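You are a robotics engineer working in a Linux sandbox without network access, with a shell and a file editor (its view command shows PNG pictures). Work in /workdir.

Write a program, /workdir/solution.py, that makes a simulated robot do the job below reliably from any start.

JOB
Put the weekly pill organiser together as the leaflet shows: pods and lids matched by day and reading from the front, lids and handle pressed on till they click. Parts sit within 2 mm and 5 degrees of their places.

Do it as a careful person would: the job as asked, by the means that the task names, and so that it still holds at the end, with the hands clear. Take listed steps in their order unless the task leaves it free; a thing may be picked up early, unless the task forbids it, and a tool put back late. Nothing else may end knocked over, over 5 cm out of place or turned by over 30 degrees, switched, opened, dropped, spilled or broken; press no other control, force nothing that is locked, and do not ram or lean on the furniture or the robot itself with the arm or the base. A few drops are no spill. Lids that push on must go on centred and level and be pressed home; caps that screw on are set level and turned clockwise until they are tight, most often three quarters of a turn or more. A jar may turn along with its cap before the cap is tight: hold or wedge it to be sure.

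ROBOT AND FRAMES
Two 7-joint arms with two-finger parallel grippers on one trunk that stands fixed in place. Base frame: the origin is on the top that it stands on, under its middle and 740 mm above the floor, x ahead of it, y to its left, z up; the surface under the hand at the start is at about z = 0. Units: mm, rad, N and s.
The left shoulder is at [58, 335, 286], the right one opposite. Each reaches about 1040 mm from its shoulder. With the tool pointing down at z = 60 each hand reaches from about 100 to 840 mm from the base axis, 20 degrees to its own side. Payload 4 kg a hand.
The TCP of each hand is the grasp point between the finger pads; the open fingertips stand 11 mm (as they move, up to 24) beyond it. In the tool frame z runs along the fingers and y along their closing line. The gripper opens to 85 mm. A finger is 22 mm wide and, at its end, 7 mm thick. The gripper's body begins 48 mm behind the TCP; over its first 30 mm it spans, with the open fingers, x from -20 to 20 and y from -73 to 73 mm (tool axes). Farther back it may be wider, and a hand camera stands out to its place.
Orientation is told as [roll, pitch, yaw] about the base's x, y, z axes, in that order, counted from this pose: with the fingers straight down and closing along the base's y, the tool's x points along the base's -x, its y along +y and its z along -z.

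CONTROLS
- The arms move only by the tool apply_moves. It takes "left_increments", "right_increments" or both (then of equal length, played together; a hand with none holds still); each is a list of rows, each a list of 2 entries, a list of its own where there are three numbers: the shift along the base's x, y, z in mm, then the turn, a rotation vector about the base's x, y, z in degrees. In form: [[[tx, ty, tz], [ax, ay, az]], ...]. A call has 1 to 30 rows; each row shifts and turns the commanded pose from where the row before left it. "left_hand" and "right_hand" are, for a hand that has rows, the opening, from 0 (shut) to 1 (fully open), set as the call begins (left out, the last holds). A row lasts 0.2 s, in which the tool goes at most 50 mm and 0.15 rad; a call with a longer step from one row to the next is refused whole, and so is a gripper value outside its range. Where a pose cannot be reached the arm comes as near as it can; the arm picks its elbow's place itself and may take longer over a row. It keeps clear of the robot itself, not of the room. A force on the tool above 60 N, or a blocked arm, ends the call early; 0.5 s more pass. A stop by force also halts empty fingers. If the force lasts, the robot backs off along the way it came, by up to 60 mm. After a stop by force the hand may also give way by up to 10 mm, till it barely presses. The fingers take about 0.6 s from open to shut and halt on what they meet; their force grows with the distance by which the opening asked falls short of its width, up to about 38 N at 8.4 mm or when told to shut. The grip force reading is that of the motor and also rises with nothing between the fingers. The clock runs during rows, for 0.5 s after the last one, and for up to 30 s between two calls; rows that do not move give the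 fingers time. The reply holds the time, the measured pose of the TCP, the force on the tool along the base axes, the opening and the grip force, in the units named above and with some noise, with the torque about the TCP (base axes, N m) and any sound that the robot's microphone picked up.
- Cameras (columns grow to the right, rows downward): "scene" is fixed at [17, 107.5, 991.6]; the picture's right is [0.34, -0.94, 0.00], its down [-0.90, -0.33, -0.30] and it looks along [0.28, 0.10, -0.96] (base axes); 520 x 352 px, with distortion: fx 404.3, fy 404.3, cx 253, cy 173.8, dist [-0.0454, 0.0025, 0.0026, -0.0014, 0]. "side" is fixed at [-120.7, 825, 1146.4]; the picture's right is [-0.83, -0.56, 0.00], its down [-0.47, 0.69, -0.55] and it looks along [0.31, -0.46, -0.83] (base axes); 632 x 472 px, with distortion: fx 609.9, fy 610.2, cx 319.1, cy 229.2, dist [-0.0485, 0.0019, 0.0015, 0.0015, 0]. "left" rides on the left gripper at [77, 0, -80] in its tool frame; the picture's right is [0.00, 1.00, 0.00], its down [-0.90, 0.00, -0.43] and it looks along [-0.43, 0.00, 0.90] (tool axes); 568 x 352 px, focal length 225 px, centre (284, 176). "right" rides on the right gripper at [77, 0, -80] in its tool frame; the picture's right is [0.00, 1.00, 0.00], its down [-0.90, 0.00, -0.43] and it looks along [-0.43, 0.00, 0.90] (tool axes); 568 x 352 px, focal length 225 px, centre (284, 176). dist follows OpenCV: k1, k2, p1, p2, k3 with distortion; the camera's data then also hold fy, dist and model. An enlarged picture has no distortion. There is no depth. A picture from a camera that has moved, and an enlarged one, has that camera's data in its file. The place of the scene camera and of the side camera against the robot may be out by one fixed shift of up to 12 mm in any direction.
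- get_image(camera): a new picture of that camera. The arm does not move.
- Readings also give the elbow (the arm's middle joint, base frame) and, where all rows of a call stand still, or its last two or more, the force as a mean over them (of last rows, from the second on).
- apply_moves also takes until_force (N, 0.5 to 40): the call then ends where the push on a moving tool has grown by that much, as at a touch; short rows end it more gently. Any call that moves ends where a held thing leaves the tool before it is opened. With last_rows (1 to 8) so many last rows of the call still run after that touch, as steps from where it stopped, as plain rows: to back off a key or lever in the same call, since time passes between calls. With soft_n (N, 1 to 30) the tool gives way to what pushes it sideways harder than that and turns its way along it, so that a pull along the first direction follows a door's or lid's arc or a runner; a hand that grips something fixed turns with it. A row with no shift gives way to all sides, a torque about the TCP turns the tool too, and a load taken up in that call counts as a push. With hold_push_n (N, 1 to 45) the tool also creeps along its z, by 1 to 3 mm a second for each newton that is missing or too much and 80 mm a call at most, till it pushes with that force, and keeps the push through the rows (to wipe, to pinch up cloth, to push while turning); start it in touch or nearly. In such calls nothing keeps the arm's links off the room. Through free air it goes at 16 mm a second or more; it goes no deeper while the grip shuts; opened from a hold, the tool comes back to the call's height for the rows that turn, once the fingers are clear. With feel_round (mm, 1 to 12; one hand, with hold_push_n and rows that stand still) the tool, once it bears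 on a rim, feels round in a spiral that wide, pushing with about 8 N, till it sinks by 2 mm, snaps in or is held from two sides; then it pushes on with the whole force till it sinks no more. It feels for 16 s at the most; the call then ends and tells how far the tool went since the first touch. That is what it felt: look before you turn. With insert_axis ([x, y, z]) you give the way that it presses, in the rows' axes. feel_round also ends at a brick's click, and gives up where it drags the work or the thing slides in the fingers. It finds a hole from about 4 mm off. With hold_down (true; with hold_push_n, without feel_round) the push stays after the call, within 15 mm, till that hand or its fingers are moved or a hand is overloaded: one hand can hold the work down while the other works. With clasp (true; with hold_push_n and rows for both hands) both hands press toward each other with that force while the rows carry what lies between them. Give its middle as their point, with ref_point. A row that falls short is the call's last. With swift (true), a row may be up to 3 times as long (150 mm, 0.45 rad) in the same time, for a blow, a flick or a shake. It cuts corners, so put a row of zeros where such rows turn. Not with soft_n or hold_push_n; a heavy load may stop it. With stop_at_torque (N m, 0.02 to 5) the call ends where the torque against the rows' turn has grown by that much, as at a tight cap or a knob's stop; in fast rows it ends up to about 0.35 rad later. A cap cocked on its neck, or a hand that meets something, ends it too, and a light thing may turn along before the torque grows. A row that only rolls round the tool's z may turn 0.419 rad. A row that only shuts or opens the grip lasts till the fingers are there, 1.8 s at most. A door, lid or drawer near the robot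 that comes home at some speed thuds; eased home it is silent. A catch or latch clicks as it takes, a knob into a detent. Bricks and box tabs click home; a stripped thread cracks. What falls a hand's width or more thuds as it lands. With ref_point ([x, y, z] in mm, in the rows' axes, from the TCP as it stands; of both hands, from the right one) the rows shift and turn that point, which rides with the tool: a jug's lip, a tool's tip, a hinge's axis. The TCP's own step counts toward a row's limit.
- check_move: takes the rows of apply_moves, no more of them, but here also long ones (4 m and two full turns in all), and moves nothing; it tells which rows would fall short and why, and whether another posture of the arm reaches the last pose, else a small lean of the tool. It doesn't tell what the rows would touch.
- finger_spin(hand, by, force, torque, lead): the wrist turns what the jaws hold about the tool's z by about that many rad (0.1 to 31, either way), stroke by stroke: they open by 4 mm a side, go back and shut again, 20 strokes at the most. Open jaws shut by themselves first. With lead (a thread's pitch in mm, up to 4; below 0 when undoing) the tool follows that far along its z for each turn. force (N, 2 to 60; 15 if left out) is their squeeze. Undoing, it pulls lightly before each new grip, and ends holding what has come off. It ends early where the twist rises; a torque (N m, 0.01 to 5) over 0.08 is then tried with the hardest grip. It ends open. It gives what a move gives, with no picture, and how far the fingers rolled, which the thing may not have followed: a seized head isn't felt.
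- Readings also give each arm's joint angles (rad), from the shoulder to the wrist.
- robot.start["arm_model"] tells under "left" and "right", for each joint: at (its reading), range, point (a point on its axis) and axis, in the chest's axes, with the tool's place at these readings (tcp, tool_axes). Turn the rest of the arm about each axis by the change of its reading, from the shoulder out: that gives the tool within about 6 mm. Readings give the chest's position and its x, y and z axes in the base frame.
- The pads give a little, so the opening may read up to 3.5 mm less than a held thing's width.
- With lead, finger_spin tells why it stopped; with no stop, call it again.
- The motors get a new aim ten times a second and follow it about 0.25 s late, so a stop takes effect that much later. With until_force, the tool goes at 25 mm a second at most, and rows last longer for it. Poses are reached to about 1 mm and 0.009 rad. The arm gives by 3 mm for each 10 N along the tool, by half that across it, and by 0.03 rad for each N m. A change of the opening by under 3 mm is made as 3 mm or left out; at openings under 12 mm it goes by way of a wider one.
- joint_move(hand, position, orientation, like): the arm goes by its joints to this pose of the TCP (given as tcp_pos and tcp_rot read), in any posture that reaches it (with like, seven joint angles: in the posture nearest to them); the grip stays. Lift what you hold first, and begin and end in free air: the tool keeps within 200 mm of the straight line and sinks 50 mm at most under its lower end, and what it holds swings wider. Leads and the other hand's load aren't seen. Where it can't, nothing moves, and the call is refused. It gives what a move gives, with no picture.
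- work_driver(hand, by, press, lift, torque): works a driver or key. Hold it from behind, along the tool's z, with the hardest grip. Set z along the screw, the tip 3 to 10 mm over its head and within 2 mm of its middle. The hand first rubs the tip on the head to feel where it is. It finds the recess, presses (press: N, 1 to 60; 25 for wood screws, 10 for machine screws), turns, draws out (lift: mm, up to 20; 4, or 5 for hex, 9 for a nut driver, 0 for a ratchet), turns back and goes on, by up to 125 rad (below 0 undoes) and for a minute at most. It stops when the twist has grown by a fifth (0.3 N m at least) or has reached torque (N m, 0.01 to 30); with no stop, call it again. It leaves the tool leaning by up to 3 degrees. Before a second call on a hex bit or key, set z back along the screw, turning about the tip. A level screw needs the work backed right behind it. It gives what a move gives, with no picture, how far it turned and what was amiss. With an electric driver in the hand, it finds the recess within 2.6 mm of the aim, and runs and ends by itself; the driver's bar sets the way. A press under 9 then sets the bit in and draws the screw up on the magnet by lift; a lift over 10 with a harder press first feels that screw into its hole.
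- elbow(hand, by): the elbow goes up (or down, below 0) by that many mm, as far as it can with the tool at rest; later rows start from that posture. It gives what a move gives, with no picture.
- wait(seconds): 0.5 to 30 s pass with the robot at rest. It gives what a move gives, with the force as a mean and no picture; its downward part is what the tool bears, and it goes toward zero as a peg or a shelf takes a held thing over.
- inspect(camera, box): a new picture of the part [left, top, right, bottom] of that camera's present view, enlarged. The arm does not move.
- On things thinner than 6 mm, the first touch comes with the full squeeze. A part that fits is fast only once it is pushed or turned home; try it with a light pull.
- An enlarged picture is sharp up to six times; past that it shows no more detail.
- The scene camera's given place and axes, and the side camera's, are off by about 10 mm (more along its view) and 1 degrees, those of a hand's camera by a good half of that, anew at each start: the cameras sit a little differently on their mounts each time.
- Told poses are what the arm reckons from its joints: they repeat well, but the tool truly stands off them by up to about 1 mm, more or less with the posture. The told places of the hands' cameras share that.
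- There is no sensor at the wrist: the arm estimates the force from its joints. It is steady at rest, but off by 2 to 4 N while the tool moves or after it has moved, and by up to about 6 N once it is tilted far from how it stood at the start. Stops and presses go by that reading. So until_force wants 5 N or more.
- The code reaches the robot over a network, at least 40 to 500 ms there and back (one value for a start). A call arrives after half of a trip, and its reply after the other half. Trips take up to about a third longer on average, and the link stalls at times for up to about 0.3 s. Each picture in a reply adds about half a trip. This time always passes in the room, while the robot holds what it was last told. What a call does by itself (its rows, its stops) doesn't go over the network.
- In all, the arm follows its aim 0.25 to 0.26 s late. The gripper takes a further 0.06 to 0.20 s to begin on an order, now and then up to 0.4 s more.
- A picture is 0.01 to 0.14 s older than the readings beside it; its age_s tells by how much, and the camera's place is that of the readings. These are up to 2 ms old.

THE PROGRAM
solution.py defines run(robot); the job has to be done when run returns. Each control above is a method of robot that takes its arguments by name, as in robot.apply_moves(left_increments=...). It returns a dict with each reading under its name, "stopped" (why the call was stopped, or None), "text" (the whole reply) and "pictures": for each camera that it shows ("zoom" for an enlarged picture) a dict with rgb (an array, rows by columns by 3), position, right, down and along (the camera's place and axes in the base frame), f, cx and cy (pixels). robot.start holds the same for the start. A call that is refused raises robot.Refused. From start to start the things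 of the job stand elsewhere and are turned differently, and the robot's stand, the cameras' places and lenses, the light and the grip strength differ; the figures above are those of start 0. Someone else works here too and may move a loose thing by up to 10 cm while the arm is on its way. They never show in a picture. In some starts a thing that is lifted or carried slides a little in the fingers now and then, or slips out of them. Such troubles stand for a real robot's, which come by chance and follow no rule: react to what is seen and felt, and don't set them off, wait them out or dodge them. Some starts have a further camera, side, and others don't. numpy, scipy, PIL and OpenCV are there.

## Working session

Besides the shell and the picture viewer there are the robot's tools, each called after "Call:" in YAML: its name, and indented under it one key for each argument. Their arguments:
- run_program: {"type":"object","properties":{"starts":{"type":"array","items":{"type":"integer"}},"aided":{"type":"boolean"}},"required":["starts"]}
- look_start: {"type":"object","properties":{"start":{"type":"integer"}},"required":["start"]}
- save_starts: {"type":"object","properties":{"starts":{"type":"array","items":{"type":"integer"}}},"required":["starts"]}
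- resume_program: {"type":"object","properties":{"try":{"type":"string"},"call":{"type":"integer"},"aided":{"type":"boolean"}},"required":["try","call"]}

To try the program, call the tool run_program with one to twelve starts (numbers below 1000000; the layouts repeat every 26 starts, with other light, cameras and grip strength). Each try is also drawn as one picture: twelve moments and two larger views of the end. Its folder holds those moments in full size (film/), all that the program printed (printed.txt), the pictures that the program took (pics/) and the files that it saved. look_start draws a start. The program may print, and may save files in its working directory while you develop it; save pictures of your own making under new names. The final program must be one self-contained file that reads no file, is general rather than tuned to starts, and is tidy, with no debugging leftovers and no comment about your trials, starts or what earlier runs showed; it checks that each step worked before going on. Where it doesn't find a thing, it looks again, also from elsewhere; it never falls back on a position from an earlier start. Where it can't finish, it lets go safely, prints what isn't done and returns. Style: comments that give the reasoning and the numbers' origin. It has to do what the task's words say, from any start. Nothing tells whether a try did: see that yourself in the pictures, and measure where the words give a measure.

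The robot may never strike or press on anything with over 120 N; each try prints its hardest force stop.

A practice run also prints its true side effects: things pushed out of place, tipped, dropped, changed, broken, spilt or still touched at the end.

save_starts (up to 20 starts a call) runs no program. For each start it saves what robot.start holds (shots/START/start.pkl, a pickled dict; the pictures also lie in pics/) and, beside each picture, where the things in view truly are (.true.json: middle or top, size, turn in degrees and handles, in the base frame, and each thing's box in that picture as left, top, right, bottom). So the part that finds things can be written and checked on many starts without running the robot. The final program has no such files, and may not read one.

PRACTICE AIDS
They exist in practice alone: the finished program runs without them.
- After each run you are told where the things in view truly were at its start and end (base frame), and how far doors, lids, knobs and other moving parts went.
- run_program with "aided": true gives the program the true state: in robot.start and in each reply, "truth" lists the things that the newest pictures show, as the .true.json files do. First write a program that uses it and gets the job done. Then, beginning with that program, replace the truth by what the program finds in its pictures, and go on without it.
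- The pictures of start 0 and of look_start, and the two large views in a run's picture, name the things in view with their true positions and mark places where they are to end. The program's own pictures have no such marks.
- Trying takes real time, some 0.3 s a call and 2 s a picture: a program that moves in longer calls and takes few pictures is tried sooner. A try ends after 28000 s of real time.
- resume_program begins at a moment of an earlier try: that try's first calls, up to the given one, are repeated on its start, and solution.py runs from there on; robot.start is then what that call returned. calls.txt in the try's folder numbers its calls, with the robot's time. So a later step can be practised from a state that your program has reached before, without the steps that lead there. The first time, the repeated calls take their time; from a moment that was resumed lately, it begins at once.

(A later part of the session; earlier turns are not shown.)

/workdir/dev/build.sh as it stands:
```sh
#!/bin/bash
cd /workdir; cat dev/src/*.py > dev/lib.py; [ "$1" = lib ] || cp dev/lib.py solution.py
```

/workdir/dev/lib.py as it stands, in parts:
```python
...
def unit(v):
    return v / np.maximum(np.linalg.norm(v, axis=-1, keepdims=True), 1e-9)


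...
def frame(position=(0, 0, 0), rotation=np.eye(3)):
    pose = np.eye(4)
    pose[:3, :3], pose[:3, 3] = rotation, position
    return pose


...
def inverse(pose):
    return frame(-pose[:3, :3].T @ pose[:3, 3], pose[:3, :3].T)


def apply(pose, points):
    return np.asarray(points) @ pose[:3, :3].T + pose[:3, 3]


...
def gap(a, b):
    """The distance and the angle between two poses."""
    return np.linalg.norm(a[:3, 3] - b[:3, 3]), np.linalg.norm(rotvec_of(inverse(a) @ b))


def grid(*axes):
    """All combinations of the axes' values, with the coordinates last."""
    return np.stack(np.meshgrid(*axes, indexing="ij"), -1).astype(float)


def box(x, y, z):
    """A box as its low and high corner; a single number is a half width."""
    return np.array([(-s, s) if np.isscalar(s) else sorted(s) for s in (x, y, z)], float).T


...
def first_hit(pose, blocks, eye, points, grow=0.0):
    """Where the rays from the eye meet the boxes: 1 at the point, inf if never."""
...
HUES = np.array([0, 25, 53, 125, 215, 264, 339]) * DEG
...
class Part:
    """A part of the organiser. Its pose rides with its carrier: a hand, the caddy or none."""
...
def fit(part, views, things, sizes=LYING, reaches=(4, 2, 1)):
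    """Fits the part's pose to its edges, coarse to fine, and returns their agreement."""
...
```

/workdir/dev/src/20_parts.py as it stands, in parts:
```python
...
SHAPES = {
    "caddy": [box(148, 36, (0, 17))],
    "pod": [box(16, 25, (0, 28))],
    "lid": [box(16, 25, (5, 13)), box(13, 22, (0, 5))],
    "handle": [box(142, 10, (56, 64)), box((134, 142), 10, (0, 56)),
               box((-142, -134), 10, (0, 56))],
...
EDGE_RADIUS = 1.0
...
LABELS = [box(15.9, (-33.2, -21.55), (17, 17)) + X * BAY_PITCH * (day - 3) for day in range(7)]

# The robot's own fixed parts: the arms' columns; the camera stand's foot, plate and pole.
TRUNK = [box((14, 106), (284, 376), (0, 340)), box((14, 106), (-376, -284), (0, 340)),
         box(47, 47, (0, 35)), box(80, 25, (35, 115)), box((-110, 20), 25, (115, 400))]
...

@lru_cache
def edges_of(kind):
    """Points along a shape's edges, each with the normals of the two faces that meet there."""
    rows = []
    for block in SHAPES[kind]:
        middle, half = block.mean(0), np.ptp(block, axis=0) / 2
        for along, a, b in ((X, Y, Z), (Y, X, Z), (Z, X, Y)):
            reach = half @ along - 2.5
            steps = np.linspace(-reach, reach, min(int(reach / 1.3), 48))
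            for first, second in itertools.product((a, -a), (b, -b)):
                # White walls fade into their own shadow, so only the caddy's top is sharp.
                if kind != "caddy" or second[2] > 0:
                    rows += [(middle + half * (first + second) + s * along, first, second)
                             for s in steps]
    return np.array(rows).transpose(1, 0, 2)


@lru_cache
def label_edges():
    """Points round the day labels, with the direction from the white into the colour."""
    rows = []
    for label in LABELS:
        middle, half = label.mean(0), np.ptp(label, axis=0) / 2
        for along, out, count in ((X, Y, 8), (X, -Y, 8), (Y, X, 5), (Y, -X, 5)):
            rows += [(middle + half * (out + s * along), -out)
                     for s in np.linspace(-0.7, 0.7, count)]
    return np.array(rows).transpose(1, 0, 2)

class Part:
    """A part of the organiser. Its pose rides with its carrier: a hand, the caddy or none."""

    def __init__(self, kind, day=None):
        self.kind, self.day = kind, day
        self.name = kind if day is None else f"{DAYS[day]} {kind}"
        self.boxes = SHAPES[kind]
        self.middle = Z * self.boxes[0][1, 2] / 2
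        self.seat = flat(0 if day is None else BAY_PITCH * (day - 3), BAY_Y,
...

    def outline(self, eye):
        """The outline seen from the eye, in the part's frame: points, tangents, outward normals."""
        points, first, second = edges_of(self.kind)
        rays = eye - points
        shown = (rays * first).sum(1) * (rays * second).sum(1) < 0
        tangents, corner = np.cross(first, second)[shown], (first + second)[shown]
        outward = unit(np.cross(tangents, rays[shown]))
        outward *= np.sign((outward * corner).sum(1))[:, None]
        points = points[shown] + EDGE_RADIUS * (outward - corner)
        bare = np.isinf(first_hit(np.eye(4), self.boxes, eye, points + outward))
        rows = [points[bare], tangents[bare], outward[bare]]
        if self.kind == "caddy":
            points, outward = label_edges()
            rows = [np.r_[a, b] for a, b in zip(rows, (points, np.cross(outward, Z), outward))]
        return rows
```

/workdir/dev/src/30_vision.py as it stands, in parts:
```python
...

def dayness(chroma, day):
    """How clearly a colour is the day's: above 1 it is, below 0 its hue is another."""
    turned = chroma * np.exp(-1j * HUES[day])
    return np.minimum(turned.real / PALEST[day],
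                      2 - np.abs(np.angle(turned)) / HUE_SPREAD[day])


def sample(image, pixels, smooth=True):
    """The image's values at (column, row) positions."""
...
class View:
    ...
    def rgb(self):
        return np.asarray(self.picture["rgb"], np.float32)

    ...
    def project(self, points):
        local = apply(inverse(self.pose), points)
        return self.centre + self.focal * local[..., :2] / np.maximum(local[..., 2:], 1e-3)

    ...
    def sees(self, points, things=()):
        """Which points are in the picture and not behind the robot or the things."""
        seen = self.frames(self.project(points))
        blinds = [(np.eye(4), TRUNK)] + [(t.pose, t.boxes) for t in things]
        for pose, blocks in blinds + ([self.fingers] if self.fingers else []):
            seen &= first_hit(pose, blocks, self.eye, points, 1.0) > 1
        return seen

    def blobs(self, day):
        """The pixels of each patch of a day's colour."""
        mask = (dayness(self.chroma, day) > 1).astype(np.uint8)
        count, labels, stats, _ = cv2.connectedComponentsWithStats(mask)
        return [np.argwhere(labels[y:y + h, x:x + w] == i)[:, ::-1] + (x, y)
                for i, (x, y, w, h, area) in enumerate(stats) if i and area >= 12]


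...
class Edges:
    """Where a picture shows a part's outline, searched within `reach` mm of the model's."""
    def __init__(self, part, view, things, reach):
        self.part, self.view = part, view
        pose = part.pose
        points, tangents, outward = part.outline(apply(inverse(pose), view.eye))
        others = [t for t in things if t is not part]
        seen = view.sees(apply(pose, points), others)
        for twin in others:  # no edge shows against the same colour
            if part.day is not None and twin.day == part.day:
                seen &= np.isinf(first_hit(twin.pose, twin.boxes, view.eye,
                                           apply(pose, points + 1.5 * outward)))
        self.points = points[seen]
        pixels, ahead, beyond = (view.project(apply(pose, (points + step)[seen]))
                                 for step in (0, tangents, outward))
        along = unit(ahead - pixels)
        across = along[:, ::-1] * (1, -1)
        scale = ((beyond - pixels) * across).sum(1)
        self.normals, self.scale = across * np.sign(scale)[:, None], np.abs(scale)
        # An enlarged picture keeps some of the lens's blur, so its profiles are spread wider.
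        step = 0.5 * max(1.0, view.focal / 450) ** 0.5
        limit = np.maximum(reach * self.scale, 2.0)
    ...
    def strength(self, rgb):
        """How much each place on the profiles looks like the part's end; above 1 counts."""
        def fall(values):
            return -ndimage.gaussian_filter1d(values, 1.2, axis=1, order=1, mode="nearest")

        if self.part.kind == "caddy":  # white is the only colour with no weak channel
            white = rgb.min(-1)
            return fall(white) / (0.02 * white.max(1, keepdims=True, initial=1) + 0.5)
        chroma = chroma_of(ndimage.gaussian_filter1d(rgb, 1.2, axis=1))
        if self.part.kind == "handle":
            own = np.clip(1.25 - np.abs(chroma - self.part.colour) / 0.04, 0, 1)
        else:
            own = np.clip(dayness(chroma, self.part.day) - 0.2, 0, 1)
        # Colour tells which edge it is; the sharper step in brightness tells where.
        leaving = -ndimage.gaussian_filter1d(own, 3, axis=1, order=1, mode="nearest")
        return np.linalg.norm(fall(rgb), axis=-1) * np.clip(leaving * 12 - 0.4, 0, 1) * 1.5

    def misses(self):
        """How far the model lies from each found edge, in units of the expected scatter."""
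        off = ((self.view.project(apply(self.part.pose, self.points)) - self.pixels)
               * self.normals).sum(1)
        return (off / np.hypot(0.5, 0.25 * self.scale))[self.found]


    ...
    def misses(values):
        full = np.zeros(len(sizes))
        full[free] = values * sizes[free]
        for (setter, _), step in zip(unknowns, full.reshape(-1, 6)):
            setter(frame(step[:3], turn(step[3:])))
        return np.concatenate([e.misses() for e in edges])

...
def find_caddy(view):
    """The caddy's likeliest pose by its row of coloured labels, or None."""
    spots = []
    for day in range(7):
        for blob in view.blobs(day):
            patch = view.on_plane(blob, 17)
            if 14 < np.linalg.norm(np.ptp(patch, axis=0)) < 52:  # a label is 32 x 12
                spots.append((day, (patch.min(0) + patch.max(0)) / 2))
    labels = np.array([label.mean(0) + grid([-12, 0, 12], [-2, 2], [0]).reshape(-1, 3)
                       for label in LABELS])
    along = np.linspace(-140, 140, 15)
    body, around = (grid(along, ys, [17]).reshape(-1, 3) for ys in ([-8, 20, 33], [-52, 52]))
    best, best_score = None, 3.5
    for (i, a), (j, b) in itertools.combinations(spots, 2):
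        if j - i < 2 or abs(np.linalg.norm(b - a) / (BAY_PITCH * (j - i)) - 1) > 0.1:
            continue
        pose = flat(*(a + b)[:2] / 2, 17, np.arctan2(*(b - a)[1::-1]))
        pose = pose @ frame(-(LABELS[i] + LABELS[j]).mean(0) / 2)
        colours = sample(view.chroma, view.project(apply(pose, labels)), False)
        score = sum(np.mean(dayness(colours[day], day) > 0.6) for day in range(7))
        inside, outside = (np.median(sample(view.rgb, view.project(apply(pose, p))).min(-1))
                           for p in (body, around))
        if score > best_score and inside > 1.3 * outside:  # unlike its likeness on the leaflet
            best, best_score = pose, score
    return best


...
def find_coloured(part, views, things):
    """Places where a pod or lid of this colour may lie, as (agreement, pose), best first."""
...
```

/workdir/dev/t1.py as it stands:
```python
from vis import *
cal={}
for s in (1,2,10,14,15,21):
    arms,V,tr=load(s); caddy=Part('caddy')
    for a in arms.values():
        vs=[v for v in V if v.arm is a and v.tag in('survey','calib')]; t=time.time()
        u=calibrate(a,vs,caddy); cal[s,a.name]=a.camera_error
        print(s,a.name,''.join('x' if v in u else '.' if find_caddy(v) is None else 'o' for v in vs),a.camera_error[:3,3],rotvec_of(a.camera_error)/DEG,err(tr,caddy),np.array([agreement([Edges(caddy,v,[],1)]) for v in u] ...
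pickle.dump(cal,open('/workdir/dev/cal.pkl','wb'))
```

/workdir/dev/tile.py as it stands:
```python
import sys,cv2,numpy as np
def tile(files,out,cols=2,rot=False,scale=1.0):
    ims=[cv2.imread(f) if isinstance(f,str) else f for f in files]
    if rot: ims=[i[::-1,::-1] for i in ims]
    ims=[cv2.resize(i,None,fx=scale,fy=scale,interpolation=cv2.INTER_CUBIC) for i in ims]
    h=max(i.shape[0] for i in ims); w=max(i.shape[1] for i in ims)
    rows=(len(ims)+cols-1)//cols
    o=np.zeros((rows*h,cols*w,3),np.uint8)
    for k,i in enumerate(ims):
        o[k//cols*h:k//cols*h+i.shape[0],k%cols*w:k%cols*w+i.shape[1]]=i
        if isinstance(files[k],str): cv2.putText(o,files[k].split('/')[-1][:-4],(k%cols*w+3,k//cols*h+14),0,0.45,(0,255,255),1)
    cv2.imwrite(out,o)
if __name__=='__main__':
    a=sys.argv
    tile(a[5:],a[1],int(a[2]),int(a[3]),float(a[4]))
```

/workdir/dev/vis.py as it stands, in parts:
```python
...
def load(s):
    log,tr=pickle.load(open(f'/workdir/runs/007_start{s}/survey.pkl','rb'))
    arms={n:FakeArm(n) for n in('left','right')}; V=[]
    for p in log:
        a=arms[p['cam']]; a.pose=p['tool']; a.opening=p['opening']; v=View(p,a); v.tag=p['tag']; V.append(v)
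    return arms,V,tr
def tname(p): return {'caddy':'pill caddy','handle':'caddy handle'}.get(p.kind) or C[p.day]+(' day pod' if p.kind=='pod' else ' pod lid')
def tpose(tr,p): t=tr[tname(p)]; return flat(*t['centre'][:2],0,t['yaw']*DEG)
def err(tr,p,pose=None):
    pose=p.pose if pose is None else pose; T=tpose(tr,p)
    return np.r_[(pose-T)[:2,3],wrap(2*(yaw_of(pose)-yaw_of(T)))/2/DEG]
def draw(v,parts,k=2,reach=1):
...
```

```bash
cd /workdir; python3 - <<'EOF'
import re
p='dev/src/30_vision.py'; s=open(p).read()
s=s.replace('''def dayness(chroma, day):
    """How clearly a colour is the day's: above 1 it is, below 0 its hue is another."""
    turned = chroma * np.exp(-1j * HUES[day])
''','''def dayness(chroma, day):
    """How clearly a colour is the day's: above 1 it is, below 0 its hue is another."""
    turned = chroma * np.exp(-1j * HUES[day])
''')
s=s.replace('''    def blobs(self, day):
        """The pixels of each patch of a day's colour."""
        mask = (dayness(self.chroma, day) > 1).astype(np.uint8)''','''    def blobs(self, day, gain=1):
        """The pixels of each patch of a day's colour; gain admits paler ones."""
        mask = (dayness(gain * self.chroma, day) > 1).astype(np.uint8)''')
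s=s.replace('''        for blob in view.blobs(day):
            patch''','''        for blob in view.blobs(day) + view.blobs(day, 2.5):  # from afar they blur into the white
            patch''')
s=s.replace("np.mean(dayness(colours[day], day) > 0.6)","np.mean(dayness(2 * colours[day], day) > 0.6)")
open(p,'w').write(s)
EOF
dev/build.sh lib; python3 dev/t1.py | cut -c1-110
cat > dev/t2.py <<'EOF'
from vis import *
cal=pickle.load(open('/workdir/dev/cal.pkl','rb'))
for s in (1,2,10,14,15,21):
    arms,V,tr=load(s)
    for a in arms.values(): a.camera_error=cal[s,a.name]
    vs=[v for v in V if v.tag in('survey',) and v.arm.name=='left']+[v for v in V if v.tag in('survey',) and v.arm.name=='right'][3:5]
    caddy=Part('caddy'); caddy.pose=tpose(tr,caddy); t=time.time()
    for kind in('pod','lid'):
      out=[]
      for d in range(7):
        p=Part(kind,d); f=find_coloured(p,vs,[caddy])
        if not f: out.append('none'); continue
        e=err(tr,p,f[0][1]); alt=max([sc for sc,q in f if gap(q,f[0][1])[0]>15],default=0)
        out.append('%.2f/%.2f %4.1f %4.1f'%(f[0][0],alt,np.hypot(*e[:2]),e[2]))
      print(s,kind,' | '.join(out))
    print(time.time()-t)
EOF
python3 dev/t2.py
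```

```text
1 left xxx...xxxx [-1.82 -2.86 12.76] [-0.21 -0.32 -0.27] [-0.83  0.78 -0.44] [0.97 0.87 0.94 0.99 0.98 1.   0
1 right xxx..oxxx [-0.94 -5.26  8.27] [-0.46  0.2  -0.36] [ 0.59 -1.42 -0.51] [0.99 0.94 0.94 0.99 0.98 1.  ] 
2 left xxx.xxxxxx [ 5.6   1.22 -1.01] [ 0.01 -0.1  -0.47] [-1.16 -0.39 -0.27] [0.99 0.91 0.98 0.85 0.96 0.99 0
2 right xxx...xxxx [  5.86  -1.66 -15.53] [-0.11  0.17  0.09] [ 0.07 -0.96 -0.21] [0.96 0.91 0.92 0.98 0.98 0.
10 left xxx.oxxxx [-5.94 -2.69  4.78] [-0.74  0.29  0.12] [ 0.31 -0.81  0.04] [0.98 0.92 0.97 0.69 0.98 0.98 1
10 right xxx.xoxxxx [ 2.62 -4.76  1.02] [-0.02  0.07 -0.7 ] [-1.08  0.24  0.06] [0.98 0.89 0.95 0.94 0.97 0.98
14 left xxxxxxxxx [ 2.41 -2.89 -9.41] [ 0.15 -0.13 -0.01] [-1.04  1.65  0.06] [1.   0.89 0.97 1.   0.94 0.94 0
14 right .xx...xxx [-0.87 -0.28 -3.66] [ 0.37 -0.12 -0.51] [-1.67  1.07 -0.21] [0.84 0.87 0.98 0.99 0.99] 1.2
15 left .ox... [-0.12  1.16 -4.49] [-0.15  0.12  0.06] [ 2.11 -4.65 -0.08] [0.89] 0.8
15 right xxxxxxx [ 3.52 -0.85 -0.63] [-0.69  0.53 -0.44] [ 0.21 -1.29  0.35] [0.95 0.84 0.96 0.99 0.94 0.91 0.
21 left xxx..xxxxx [-5.23  0.57 -2.93] [ 0.3  -0.31 -0.19] [ 0.34 -0.32 -0.13] [1.   0.94 0.99 0.85 0.99 0.97 
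21 right xxx.ooxxx [ 1.41 -0.8  -5.32] [ 0.28 -0.15  0.5 ] [-1.49  0.03 -0.25] [0.96 0.89 0.95 0.98 0.96 0.98]
1 pod 0.85/0.55  0.9  0.6 | 0.96/0.44  0.5 -0.7 | 0.75/0.00  2.1 -1.1 | 0.95/0.00  1.1 -0.9 | 0.93/0.50  0.8  0.2 | 0.76/0.60  1.0 -0.2 | 0.66/0.00  2.1 -2.1
1 lid 0.98/0.34  0.7  0.4 | 0.86/0.42  1.4 -0.4 | 0.84/0.45  2.1  0.9 | 0.96/0.00  1.5 -0.1 | 0.85/0.68  1.6  0.7 | 0.93/0.64  0.6 -0.4 | 0.92/0.77  1.6  0.2
1.9657907485961914
2 pod 0.98/0.27  0.7  0.2 | 0.94/0.00  0.8  0.3 | 0.99/0.47  1.0  0.3 | 0.99/0.65  1.0 -0.1 | 1.00/0.51  0.4  1.2 | 0.91/0.00  1.5  0.9 | 0.87/0.50  0.7 -0.1
2 lid 0.99/0.41  1.2  0.2 | 1.00/0.99 847.8 39.8 | 0.97/0.36  2.3  0.4 | 0.97/0.57  0.7  0.1 | 0.93/0.16  1.5  0.3 | 0.93/0.60  0.9  0.4 | 0.98/0.40  1.8 -0.3
1.7995774745941162
10 pod 0.89/0.37  0.7  0.2 | 1.00/0.00  0.5  0.5 | 0.94/0.00  1.3  0.0 | 0.97/0.00  0.4  0.3 | 0.95/0.00  0.7 -0.1 | 0.92/0.42  0.4  0.0 | 0.84/0.00  0.5  0.5
10 lid 0.94/0.56  0.5  0.3 | 0.81/0.37  0.5  0.0 | 0.97/0.70  1.4 -0.5 | 0.96/0.50  0.9  0.1 | 1.00/0.72  0.5 -0.5 | 0.93/0.64  0.5  0.0 | 0.90/0.45  0.4 -0.8
2.0288639068603516
14 pod 0.92/0.41  2.8  0.1 | 0.93/0.50  3.9  0.5 | 0.95/0.00  2.7  0.3 | 0.98/0.56  2.6  0.2 | 1.00/0.00  3.1 -0.1 | 0.94/0.00  2.0  0.3 | 0.85/0.00  2.9 -0.2
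14 lid 1.00/0.56  0.9  0.7 | 0.99/0.37  1.5  0.4 | 0.98/0.57  0.9  1.1 | 1.00/0.57  2.0  0.3 | 0.91/0.88  2.1  0.3 | 0.78/0.68  3.1 -0.1 | 0.87/0.43  0.7  0.2
1.9405364990234375
15 pod 0.60/0.38  7.0  0.7 | 0.60/0.35  6.4 -4.0 | 0.53/0.32  6.3 -1.2 | 0.58/0.45  8.2  2.2 | 0.69/0.49 508.4 47.5 | 0.60/0.59 388.0 -88.5 | 0.61/0.35  8.5  2.6
15 lid 0.99/0.47  1.4 -0.0 | 0.61/0.39  2.4  0.8 | 0.99/0.40  2.8  0.5 | 0.76/0.38  2.7  0.7 | 1.00/0.32  2.6 -0.3 | 1.00/0.33  1.6  0.5 | 1.00/0.38  3.7 -0.3
2.6280338764190674
21 pod 0.94/0.31  1.3 -0.6 | 0.98/0.00  0.9  1.1 | 0.99/0.54  1.3  0.0 | 0.96/0.00  0.5 -0.3 | 0.96/0.00  1.0  0.9 | 0.92/0.00  0.5  0.9 | 0.83/0.00  1.0  0.5
21 lid 0.95/0.45  1.0  0.1 | 0.89/0.50  1.1 -0.3 | 1.00/0.39  1.4  0.4 | 0.93/0.48  0.8 -0.3 | 0.92/0.43  0.5  0.1 | 0.84/0.69  0.5  0.5 | 0.73/0.43  2.6 -1.1
2.14867901802063
```

```bash
cd /workdir; cat > dev/t3.py <<'EOF'
from vis import *
cal=pickle.load(open('/workdir/dev/cal.pkl','rb')); ims=[]; R={'pod':[],'lid':[]}; store=[]
for s in (1,2,10,14,15,21):
    arms,V,tr=load(s)
    for a in arms.values(): a.camera_error=cal[s,a.name]
    P=[Part(k,d) for k in('pod','lid') for d in range(7)]+[Part('caddy'),Part('handle')]
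    for p in P: p.pose=tpose(tr,p)
    out=[]
    for p in P[:14]:
        for v in V:
            if v.tag==tname(p):
                sc=fit(p,[v],P,reaches=(6,3,1.5,1)); e=err(tr,p); out.append('%.2f %3.1f %4.1f'%(sc,np.hypot(*e[:2]),e[2]))
                u=v.project(p.centre).astype(int); im=draw(v,[p],1); ims.append((sc,im[max(u[1]-150,0):u[1]+150,max(u[0]-180,0):u[0]+180]))
                store.append((s,p.kind,p.day,p.pose,v))
    print(s,' | '.join(out))
ims.sort(key=lambda a:a[0]); tile([i for _,i in ims[:12]],'/workdir/dev/a.png',4)
pickle.dump(store,open('/workdir/dev/close.pkl','wb'))
EOF
python3 dev/t3.py
```

```text
1 0.53 0.8 -0.2 | 0.69 1.0 -0.4 | 0.60 0.8  0.5 | 0.99 1.4 -0.2 | 0.93 0.7  0.3 | 0.51 1.1  0.3 | 0.61 1.6 -0.1 | 1.00 1.2  0.1 | 1.00 1.3 -0.4 | 1.00 1.3  0.4 | 1.00 1.5  0.2 | 1.00 1.3  0.1 | 1.00 1.8 -0.3 | 1.00 1.3  0.0
2 0.67 1.0  0.4 | 0.87 0.7  0.2 | 0.77 0.2  0.3 | 0.94 0.7  0.4 | 0.99 0.0  0.3 | 0.51 0.7  0.3 | 0.76 0.1 -0.4 | 1.00 0.6  0.5 | 1.00 1.1 -0.4 | 1.00 0.6  0.4 | 1.00 0.7  0.5 | 1.00 0.8 -0.0 | 1.00 1.2  0.5 | 1.00 1.5 -0.3
10 0.63 0.5 -0.3 | 0.93 0.3 -0.3 | 0.77 0.7 -0.2 | 0.93 0.6  0.1 | 0.80 0.3  0.4 | 0.61 0.4 -0.3 | 0.59 0.5  0.1 | 1.00 0.6  0.3 | 1.00 1.3 -0.1 | 1.00 1.3 -0.1 | 1.00 1.1 -0.1 | 1.00 1.2 -0.5 | 1.00 1.1 -0.1 | 1.00 1.6 -0.2
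14 0.56 1.4  0.3 | 0.80 2.1  0.4 | 0.84 1.9  0.1 | 0.99 1.6 -0.0 | 0.94 2.6  0.1 | 0.57 1.6  0.3 | 0.71 2.3 -0.2 | 1.00 1.6  0.3 | 1.00 1.5 -0.3 | 1.00 1.0  0.3 | 1.00 1.0 -0.1 | 1.00 1.1  0.2 | 1.00 1.9 -0.0 | 0.80 1.4 -0.1
15 0.64 6.7 -0.9 | 0.89 6.2 -1.0 | 0.84 8.7 -0.6 | 0.40 5.2 -0.4 | 1.00 6.1 -0.1 | 0.36 3.3  6.1 | 1.00 1.7 -0.2 | 1.00 1.5  0.3 | 1.00 1.5  0.0 | 1.00 1.2  0.3 | 1.00 1.8 -0.1 | 1.00 1.7  0.4 | 1.00 1.7 -0.4
21 0.56 1.0 -0.4 | 0.81 1.4  0.4 | 0.87 1.5 -0.2 | 0.94 1.5 -0.5 | 0.54 1.1  0.4 | 0.61 1.8  0.2 | 1.00 2.1 -0.1 | 1.00 1.3 -0.3 | 1.00 1.6 -0.1 | 1.00 1.7 -0.0 | 1.00 1.4 -0.4 | 0.98 1.5  0.2 | 1.00 1.9 -0.5
```

View /workdir/dev/a.png

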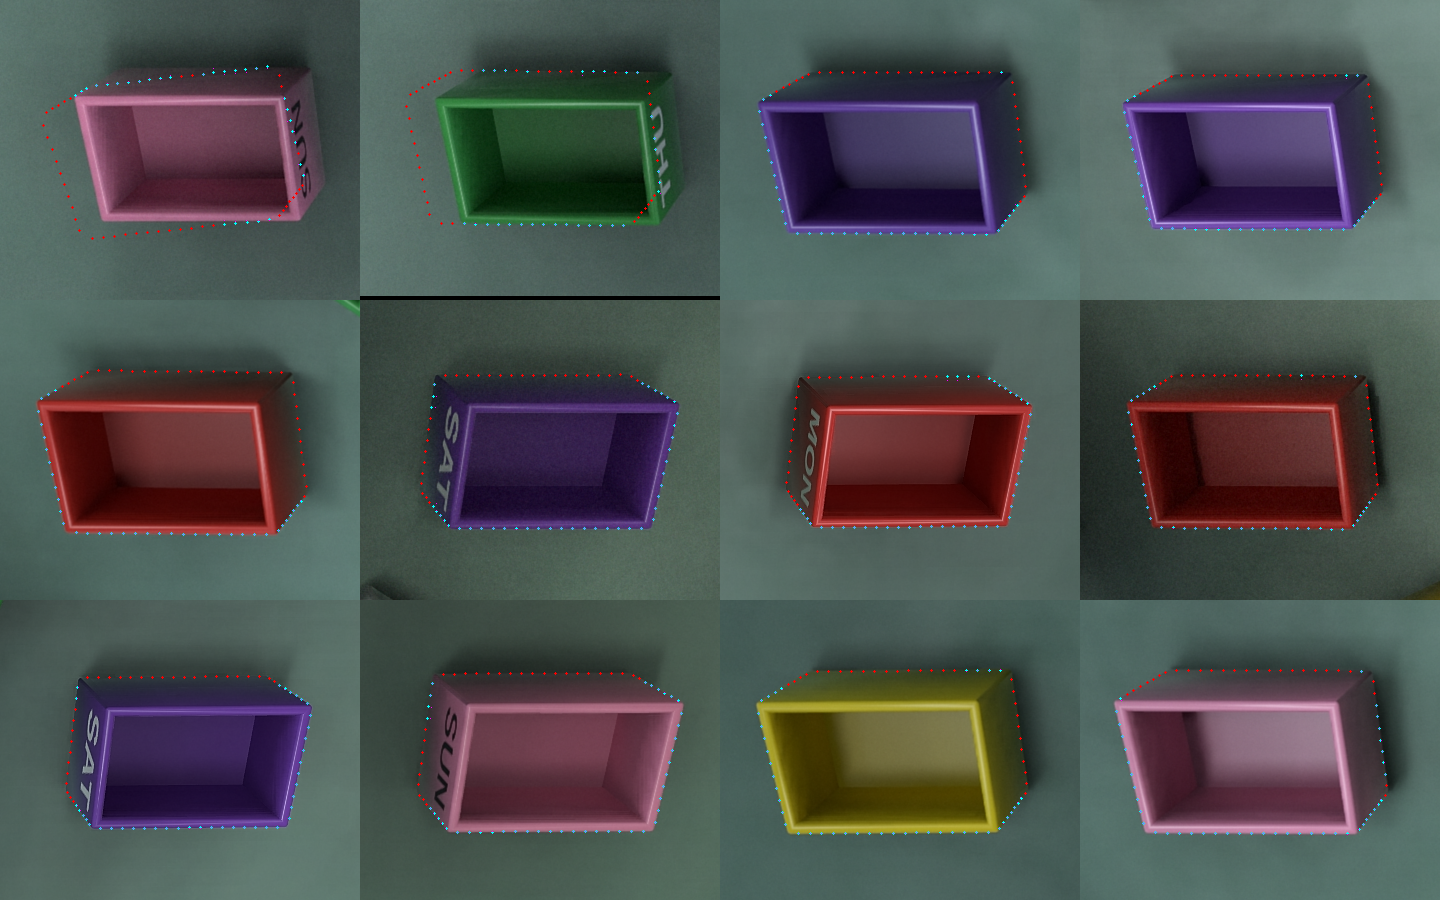

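```bash
cd /workdir; python3 - <<'EOF'
p='dev/src/20_parts.py'; s=open(p).read()
a=s.index('@lru_cache\ndef edges_of'); b=s.index('class Part:')
s=s[:a]+'''@lru_cache
def edges_of(kind):
    """Points along a shape's edges, each with the normals of the two faces that meet there."""
    rows = []
    for block in SHAPES[kind]:
        middle, half = block.mean(0), np.ptp(block, axis=0) / 2
        for along, a, b in ((X, Y, Z), (Y, X, Z), (Z, X, Y)):
            reach = half @ along - 2.5
            steps = np.linspace(-reach, reach, min(int(reach / (3 if along[2] else 1.3)), 48))
            rows += [(middle + half * (first + second) + s * along, first, second)
                     for first in (a, -a) for second in (b, -b) for s in steps]
    return np.array(rows).transpose(1, 0, 2)


@lru_cache
def marks_of(kind):
    """Points round the darker patches on a shape's top, with the direction into the patch."""
    rows = []
    for patch in {"caddy": LABELS, "pod": [POD_MOUTH]}.get(kind, []):
        middle, half = patch.mean(0), np.ptp(patch, axis=0) / 2
        for along, out in ((X, Y), (X, -Y), (Y, X), (Y, -X)):
            rows += [(middle + half * (out + s * along), -out) for s in np.linspace(-0.7, 0.7, 7)]
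    return np.reshape(rows, (-1, 2, 3)).transpose(1, 0, 2)


'''+s[b:]
a=s.index('    def outline(self')
s=s[:a]+'''    def outline(self, eye):
        """The sharp edges seen from the eye, in the part's frame.

        Gives points, tangents, outward normals and whether the edge is a ridge: a step
        from the lit top to a darker face of the part itself.
        """
        pose = self.pose
        eye, up = apply(inverse(pose), eye), pose[2, :3]
        points, first, second = edges_of(self.kind)
        rays, corner, tangents = eye - points, first + second, np.cross(first, second)
        faces = ((rays * first).sum(1) > 0).astype(int) + ((rays * second).sum(1) > 0)
        ridge = (faces == 2) & (corner @ up > 0.7)
        outward = unit(np.cross(tangents, rays))
        side = corner - (corner @ up)[:, None] * up
        outward = np.where(ridge[:, None], unit(side + 0.3 * up),
                           outward * np.sign((outward * corner).sum(1))[:, None])
        points = points + EDGE_RADIUS * (outward - corner)
        outward[ridge] = side[ridge]
        # A wall fades into its own shadow where it stands on something.
        shown = ((faces == 1) | ridge) & (apply(pose, points)[:, 2] > 8)
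        shown &= first_hit(np.eye(4), self.boxes, eye, points + 0.6 * corner) > 1
        rows = [points[shown], tangents[shown], outward[shown], ridge[shown]]
        if up[2] > 0.7:
            points, inward = marks_of(self.kind)
            marks = points, np.cross(inward, Z), inward, np.ones(len(points), bool)
            rows = [np.concatenate(pair) for pair in zip(rows, marks)]
        return rows


'''
s=s.replace('''
# The robot's own''','''POD_MOUTH = box(13.5, 22.5, (27.5, 27.5))

# The robot's own''')
open(p,'w').write(s)
p='dev/src/30_vision.py'; s=open(p).read()
s=s.replace("points, tangents, outward = part.outline(apply(inverse(pose), view.eye))","points, tangents, outward, ridge = part.outline(view.eye)")
s=s.replace("self.points = points[seen]\n","self.points, self.ridge = points[seen], ridge[seen]\n")
s=s.replace('''                seen &= np.isinf(first_hit(twin.pose, twin.boxes, view.eye,
                                           apply(pose, points + 1.5 * outward)))''','''                seen &= ridge | np.isinf(first_hit(twin.pose, twin.boxes, view.eye,
                                                   apply(pose, points + 1.5 * outward)))''')
s=s.replace('''        return np.linalg.norm(fall(rgb), axis=-1) * np.clip(leaving * 12 - 0.4, 0, 1) * 1.5
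''','''        border = np.linalg.norm(fall(rgb), axis=-1) * np.clip(leaving * 12 - 0.4, 0, 1) * 1.5
        ridge = fall(rgb.max(-1)) * np.roll(own, 3, axis=1)
        return np.where(self.ridge[:, None], ridge, border)
''')
open(p,'w').write(s)
EOF
dev/build.sh lib; python3 dev/t1.py | cut -c1-110;  python3 dev/t3.py; cat > dev/t4.py <<'EOF'
from vis import *
import collections
S=pickle.load(open('/workdir/dev/close.pkl','rb')); R=collections.defaultdict(list)
for s,k,d,pose,v in S:
    if s==15: continue
    p=Part(k,d); p.pose=pose; e=Edges(p,v,[],1); m=e.misses()*(np.hypot(.5,.25*e.scale)/e.scale)[e.found]
    P=e.points[e.found]; eye=apply(inverse(pose),v.eye)
    for q,r,x in zip(P,e.ridge[e.found],m):
        ax=0 if abs(q[0])+9>abs(q[1]) else 1
        R[k,'xy'[ax],'near' if q[ax]*eye[ax]>0 else 'far','in' if abs(q[ax])<(14,23)[ax] else 'out',bool(r),bool(q[2]>(26 if k=='pod' else 11))].append(-x)
for k in sorted(R): print(k,len(R[k]),round(np.median(R[k]),2),round(np.std(R[k]),2))
EOF
python3 dev/t4.py
```

```text
1 left xxx...xxxx [-1.92 -2.98 12.66] [-0.24 -0.29 -0.31] [-0.76  0.78 -0.39] [0.98 0.88 0.95 0.98 0.98 1.   0
1 right xxx..xxxx [-0.93 -4.52  8.42] [-0.32  0.2  -0.36] [ 0.59 -1.44 -0.5 ] [1.   0.94 0.95 0.69 0.98 0.98 1
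2 left xxx.xxxxxx [ 5.48  1.14 -1.04] [-0.   -0.09 -0.44] [-1.15 -0.4  -0.29] [0.99 0.91 0.99 0.89 0.96 0.98 0
2 right xxx...xxxx [  5.91  -1.74 -15.44] [-0.12  0.16  0.07] [ 0.06 -0.93 -0.2 ] [0.95 0.93 0.92 0.97 0.98 0.
10 left xxx.xxxxx [-5.87 -2.84  4.61] [-0.78  0.28  0.11] [ 0.31 -0.79  0.05] [0.97 0.92 0.98 0.91 0.81 0.98 0
10 right xxx.xoxxxx [ 2.72 -4.89  0.91] [-0.05  0.06 -0.71] [-1.08  0.24  0.06] [0.98 0.91 0.95 0.93 0.96 0.98
14 left xxxxxxxxx [ 2.4  -2.97 -9.47] [ 0.14 -0.13 -0.02] [-1.06  1.62  0.08] [1.   0.9  0.97 1.   0.94 0.94 0
14 right .xx...xxx [-0.84 -0.39 -3.7 ] [ 0.34 -0.11 -0.55] [-1.67  1.03 -0.17] [0.87 0.89 0.97 0.98 0.98] 1.2
15 left ..x... [-0.12  0.85 -3.3 ] [-0.11  0.16  0.08] [ 2.68 -4.11 -0.05] [0.88] 0.8
15 right xxxxxxx [ 3.32 -0.96 -0.65] [-0.72  0.55 -0.42] [ 0.33 -1.27  0.33] [0.96 0.89 0.97 1.   0.94 0.92 0.
21 left xxx..xxxxx [-5.23  0.38 -2.97] [ 0.25 -0.31 -0.2 ] [ 0.32 -0.28 -0.12] [0.99 0.95 0.99 0.88 0.98 0.97 
21 right xxx.ooxxx [ 1.38 -0.92 -5.32] [ 0.24 -0.14  0.46] [-1.52 -0.01 -0.21] [0.97 0.92 0.95 0.98 0.94 0.98]
1 0.95 1.0 -0.3 | 1.00 0.9 -0.4 | 1.00 0.7  0.5 | 0.94 1.7 -0.2 | 1.00 0.6  0.1 | 0.93 1.3  0.4 | 0.99 1.7 -0.1 | 1.00 1.2  0.1 | 1.00 1.3 -0.4 | 1.00 1.3  0.3 | 0.70 1.7  0.2 | 0.98 1.4  0.1 | 0.89 1.9 -0.5 | 1.00 1.4 -0.0
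2 0.99 1.1  0.2 | 1.00 0.6  0.1 | 1.00 0.2  0.2 | 0.98 0.8  0.3 | 1.00 0.2  0.2 | 0.92 0.8  0.2 | 1.00 0.1 -0.5 | 1.00 0.6  0.5 | 1.00 1.1 -0.4 | 1.00 0.6  0.4 | 0.74 0.7  0.3 | 1.00 0.8 -0.1 | 1.00 1.2  0.5 | 1.00 1.5 -0.4
10 0.92 0.4 -0.3 | 1.00 0.2 -0.4 | 1.00 0.7 -0.3 | 0.94 0.6 -0.0 | 1.00 0.4  0.3 | 0.83 0.5 -0.4 | 1.00 0.3  0.0 | 1.00 0.6  0.2 | 1.00 1.3 -0.1 | 1.00 1.3 -0.1 | 0.96 1.1 -0.1 | 1.00 1.2 -0.5 | 0.93 1.1 -0.2 | 1.00 1.6 -0.2
14 0.97 1.5  0.4 | 1.00 2.2  0.3 | 1.00 2.0  0.1 | 0.98 1.5 -0.1 | 1.00 2.5 -0.0 | 1.00 1.4  0.4 | 1.00 2.2 -0.1 | 0.82 1.5  0.4 | 1.00 1.6 -0.2 | 1.00 1.0  0.3 | 0.76 1.0 -0.1 | 0.89 1.1  0.2 | 0.72 1.9 -0.0 | 0.81 1.4  0.0
15 0.95 6.6 -0.7 | 1.00 5.9 -1.1 | 0.52 5.5 -0.4 | 0.45 6.1  0.1 | 0.97 5.9 -0.1 | 0.51 6.3  0.1 | 0.98 1.7 -0.3 | 1.00 1.4  0.3 | 1.00 1.5  0.0 | 0.78 1.3  0.2 | 0.87 2.0 -0.2 | 0.89 1.7  0.3 | 0.96 1.6 -0.4
21 0.97 0.9 -0.5 | 1.00 1.5  0.3 | 1.00 1.5 -0.3 | 0.91 1.3 -0.4 | 0.99 1.2  0.3 | 1.00 1.8  0.2 | 1.00 2.3 -0.0 | 1.00 1.3 -0.3 | 1.00 1.6 -0.1 | 0.85 1.7 -0.2 | 1.00 1.3 -0.3 | 0.87 1.5 -0.1 | 1.00 1.9 -0.4
('lid', 'x', 'far', 'out', False, True) 591 -0.13 0.05
('lid', 'x', 'near', 'out', True, True) 561 -0.13 0.24
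('lid', 'y', 'far', 'out', False, True) 340 -0.02 0.07
('lid', 'y', 'near', 'out', False, True) 349 -0.02 0.07
('pod', 'x', 'far', 'in', True, True) 238 -0.14 0.16
('pod', 'x', 'far', 'out', False, True) 578 -0.05 0.05
('pod', 'x', 'near', 'in', True, True) 230 -0.29 0.16
('pod', 'x', 'near', 'out', False, False) 62 0.05 0.16
('pod', 'x', 'near', 'out', True, True) 578 -0.06 0.17
('pod', 'y', 'far', 'in', True, True) 238 -0.21 0.13
('pod', 'y', 'far', 'out', False, True) 340 -0.03 0.05
('pod', 'y', 'near', 'in', True, True) 234 -0.32 0.21
('pod', 'y', 'near', 'out', False, False) 67 0.03 0.12
('pod', 'y', 'near', 'out', True, True) 340 -0.03 0.23
```

```bash
cd /workdir; python3 - <<'EOF'
p='dev/src/20_parts.py'; s=open(p).read()
s=s.replace("POD_MOUTH = box(13.5, 22.5,","POD_MOUTH = box(13.7, 22.7,")
s=s.replace("ridge = (faces == 2) & (corner @ up > 0.7)","ridge = (faces == 2) & (corner @ up > 0.7) & (self.kind != \"lid\")")
s=s.replace("[:, 2] > 8)","[:, 2] > 3)")
open(p,'w').write(s)
p='dev/src/30_vision.py'; s=open(p).read()
s=s.replace("np.hypot(0.5, 0.25 * self.scale))","np.hypot(0.5, np.where(self.ridge, 0.3, 0.2) * self.scale))")
open(p,'w').write(s)
EOF
dev/build.sh lib; python3 dev/t1.py >/dev/null;  python3 dev/t3.py >/dev/null; cat > dev/t5.py <<'EOF'
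from vis import *
S=pickle.load(open('/workdir/dev/close.pkl','rb')); A=[];B=[]
for s,k,d,pose,v in S:
    eye=apply(inverse(pose),v.eye)
    if k=='pod':
        if s==15: continue
        g=grid(np.arange(-15,15.1,.25),[25*np.sign(eye[1])],np.arange(28,0,-.25))[:,0].transpose(1,0,2)
        A.append(np.clip(sample(v.rgb,v.project(apply(pose,g)))*1.6,0,255).astype(np.uint8)[:,:,::-1])
    elif s in(1,14,21):
        g=grid(np.arange(-15,15.1,.25),np.arange(24,-24,-.25),[13])[:,:,0].transpose(1,0,2)
        B.append(sample(v.rgb,v.project(apply(pose,g))).astype(np.uint8)[:,:,::-1])
tile(A,'/tmp/1.png',12); tile(B,'/tmp/2.png',12); cv2.imwrite('/workdir/dev/a.png',np.vstack([cv2.imread('/tmp/1.png'),cv2.imread('/tmp/2.png')]))
EOF
python3 dev/t5.py
```

```text
(no output)
```

View /workdir/dev/a.png

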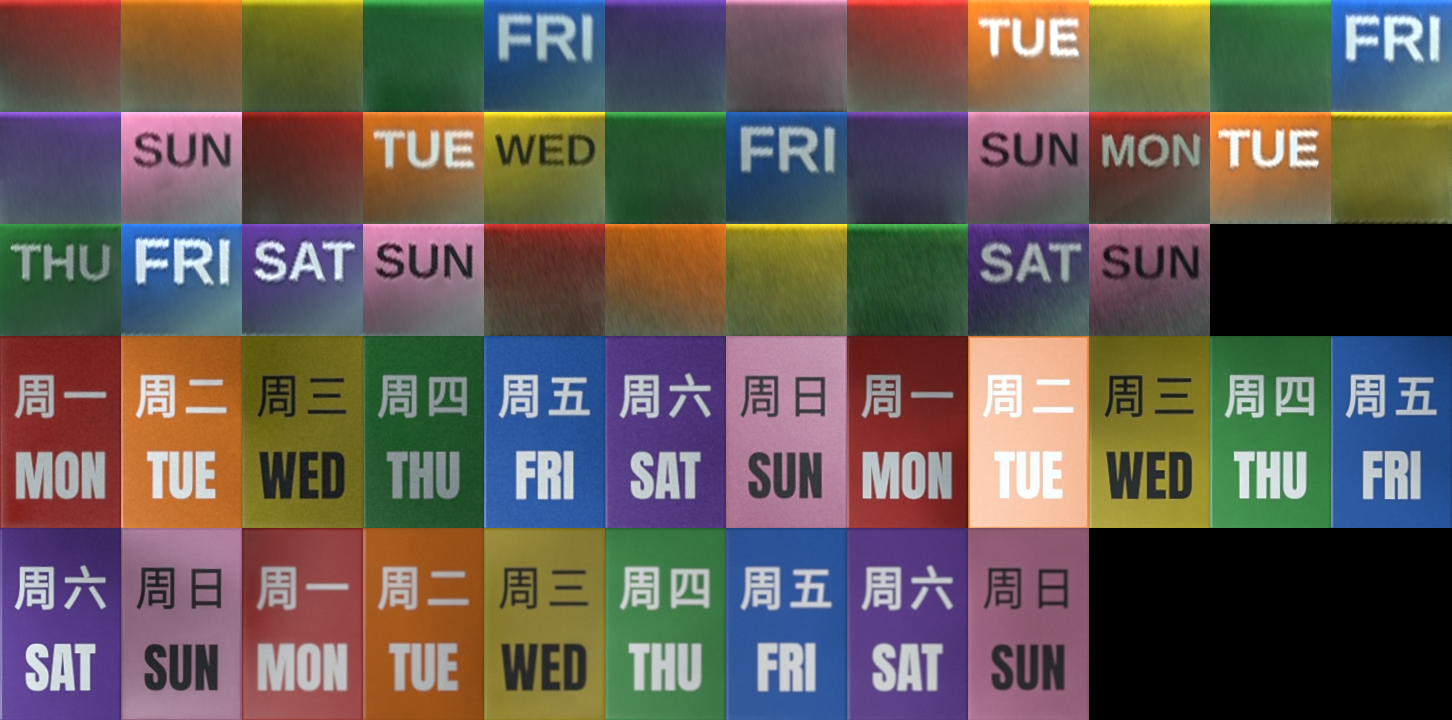

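```bash
cd /workdir; cat >> dev/src/30_vision.py <<'EOF'
def front_vote(part, view, things):
    """Reads the print: +1 if the part's front is where its pose says, -1 if it is
    at the other end, 0 if the picture doesn't tell."""
    def patch(xs, ys, zs):
        points = apply(part.pose, grid(xs, ys, zs).reshape(len(xs), -1, 3))
        others = [t for t in things if t is not part]
        clear = view.sees(points[::4, ::4].reshape(-1, 3), others).all()
        return sample(view.rgb, view.project(points)) if clear else None

    if part.kind == "pod":  # the day stands on the upper half of the front wall alone
        toward = unit(apply(inverse(part.pose), view.eye))
        wall = patch(np.arange(-12, 12, 0.25), [25 * np.sign(toward[1])], np.arange(15, 23, 0.25))
        if wall is None or abs(toward[1]) < 0.3:
            return 0
        strokes = (cv2.GaussianBlur(wall, (0, 0), 4, sigmaY=2)
                   - cv2.GaussianBlur(wall, (0, 0), 4, sigmaY=8))
        contrast = np.abs(strokes).max(-1).mean() / wall.max(-1).mean()
        return int(np.sign(toward[1])) * (int(contrast < 0.025) - int(contrast > 0.05))
    top = patch(np.arange(-7, 7, 0.25), np.linspace(-21, 21, 170), [13])
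    if top is None:
        return 0
    # The front half's bold English has about twice the ink of the back half's Chinese.
    ink = []
    for half in np.split(top, 2, axis=1):
        bare = np.linspace(half[:, :8].mean(1), half[:, -8:].mean(1), 85, axis=1)
        ink.append(np.abs(half - bare)[:, 14:70].max(-1).mean())
    return 0 if max(ink) < 10 else int(ink[0] > 1.25 * ink[1]) - int(ink[1] > 1.25 * ink[0])


EOF
dev/build.sh lib; cat > dev/t6.py <<'EOF'
from vis import *
import lib,inspect
src=inspect.getsource(front_vote).replace("return int(np.sign(toward[1])) * (int(contrast < 0.025) - int(contrast > 0.05))","return np.sign(toward[1]),contrast").replace("return 0 if max(ink)","return ink\n    0 if max(ink)")
exec(src)
S=pickle.load(open('/workdir/dev/close.pkl','rb')); A=[];B=[]
for s,k,d,pose,v in S:
    p=Part(k,d);p.pose=pose; r=front_vote(p,v,[])
    if k=='pod' and s!=15: A.append(r)
    if k=='lid': B.append(r)
A=np.array(A);B=np.array(B)
print(np.sort(A[A[:,0]>0,1])*100,np.sort(A[A[:,0]<0,1])*100); print(np.sort(B[:,0]/B[:,1]),B[:,0].min())
cal=pickle.load(open('/workdir/dev/cal.pkl','rb'))
for s in (1,2,10,14,15,21):
    arms,V,tr=load(s)
    for a in arms.values():
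        a.camera_error=cal[s,a.name]; h=Part('handle'); h.pose=tpose(tr,h); c=Part('caddy'); c.pose=tpose(tr,c); o=[]
        for v in V:
            if v.arm is a and v.tag=='survey':
                r=[]
                for T,P in ((h.pose,grid(np.arange(-130,130,5),[-4,0,4],[64])),(h.pose,grid(np.arange(-130,130,5),[-50,-40,40,50],[64])),(c.pose,grid([-129,129],np.arange(-28,28,4),[17]))):
                    P=apply(T,P.reshape(-1,3)); P=P[v.sees(P)]
                    if len(P)>10: q=sample(v.chroma,v.project(P),False); r.append('%3d,%3d,%3d'%(np.median(q.real)*1e3,np.median(q.imag)*1e3,np.median(sample(v.rgb,v.project(P)))))
                if len(r)==3: o.append(' ; '.join(r))
        print(s,a.name[0],' || '.join(o[:3]))
EOF
python3 dev/t6.py
```

```text
[0.46 0.48 0.52 0.52 0.53 0.54 0.54 0.55 0.58 0.58 0.59 0.7  0.7  0.73 0.85 0.93 1.18 1.54] [14.16 14.88 15.27 16.12 16.5  16.6  16.64 17.25 17.34 17.42 18.47 18.49 20.28 20.7  20.92 22.1 ]
[1.38 1.42 1.52 1.65 1.65 1.7  1.73 1.78 1.78 1.79 1.79 1.79 1.79 1.8  1.8  1.81 1.84 1.86 1.94 1.96 1.97 1.97 1.98 1.98 2.   2.   2.04 2.2  2.21 2.23 2.24 2.25 2.28
 2.29 2.32 2.33 2.4  2.42 2.47 2.52 2.62 2.65] 53.991726
1 l -52,-20, 87 ; -76, 23,103 ; -25,  0,232 || -43,-17,119 ; -70, 17,105 ; -24,  0,197 || -48,-20, 85 ; -71, 18, 94 ; -25,  0,171
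1 r -42,-22, 82 ; -68, 21, 93 ; -17, -1,192 || -36,-18,117 ; -62, 16,108 ; -17, -2,195 || -39,-22, 95 ; -65, 18,110 ; -18, -2,180
2 l -30,-21, 82 ; -57, 20, 90 ;  -5, -1,204 || -26,-20,117 ; -52, 17,117 ;  -8, -2,196 || -25,-20, 97 ; -52, 17,103 ;  -5, -2,216
2 r -43,-31, 90 ; -69, 12, 88 ; -15, -8,201 || -40,-31,114 ; -66, 11,123 ; -15, -9,232 || -40,-32, 99 ; -68, 12,111 ; -14, -7,215
10 l -25, -8, 70 ; -49, 35, 84 ;  -2, 10,167 || -15, -1,107 ; -44, 31, 98 ;  -2,  9,177 || -24, -8, 82 ; -52, 37, 84 ;   0, 11,165
10 r  -7, -5, 75 ; -33, 35, 87 ;  14, 11,207 ||   1,  0,118 ; -27, 32,104 ;  14, 11,202 ||  -6, -5, 93 ; -35, 36, 88 ;  15, 10,186
14 l -28,-20, 78 ; -52, 20, 87 ;  -6, -1,170 || -22,-16,108 ; -51, 18, 86 ;  -5, -1,175 || -25,-17, 78 ; -51, 19, 82 ;  -5, -1,181
14 r -39,-20,103 ; -66, 16, 69 ; -20, -3,173 || -38,-20,106 ; -68, 19, 85 ; -18, -2,195
15 l -48, -6, 83 ; -61, 18, 93 ; -10, -6,152 || -35,-26, 83 ; -60, 16, 91 ; -11, -6,169
15 r -32,-28, 84 ; -57, 14, 94 ; -12, -9,172 || -33,-27, 76 ; -60, 13, 63 ; -11, -8,159 || -28,-26,105 ; -53, 12,107 ;  -9, -7,203
21 l -21, -5, 62 ; -38, 30, 79 ;   3, 11,162 || -12, -1, 98 ; -40, 32, 84 ;   2, 10,167 || -20, -7, 82 ; -48, 37, 85 ;   2, 10,173
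21 r -31,-19, 92 ; -53, 12,120 ;  -6,  0,220 || -24,-15,113 ; -51, 20,101 ;  -6, -1,207
```

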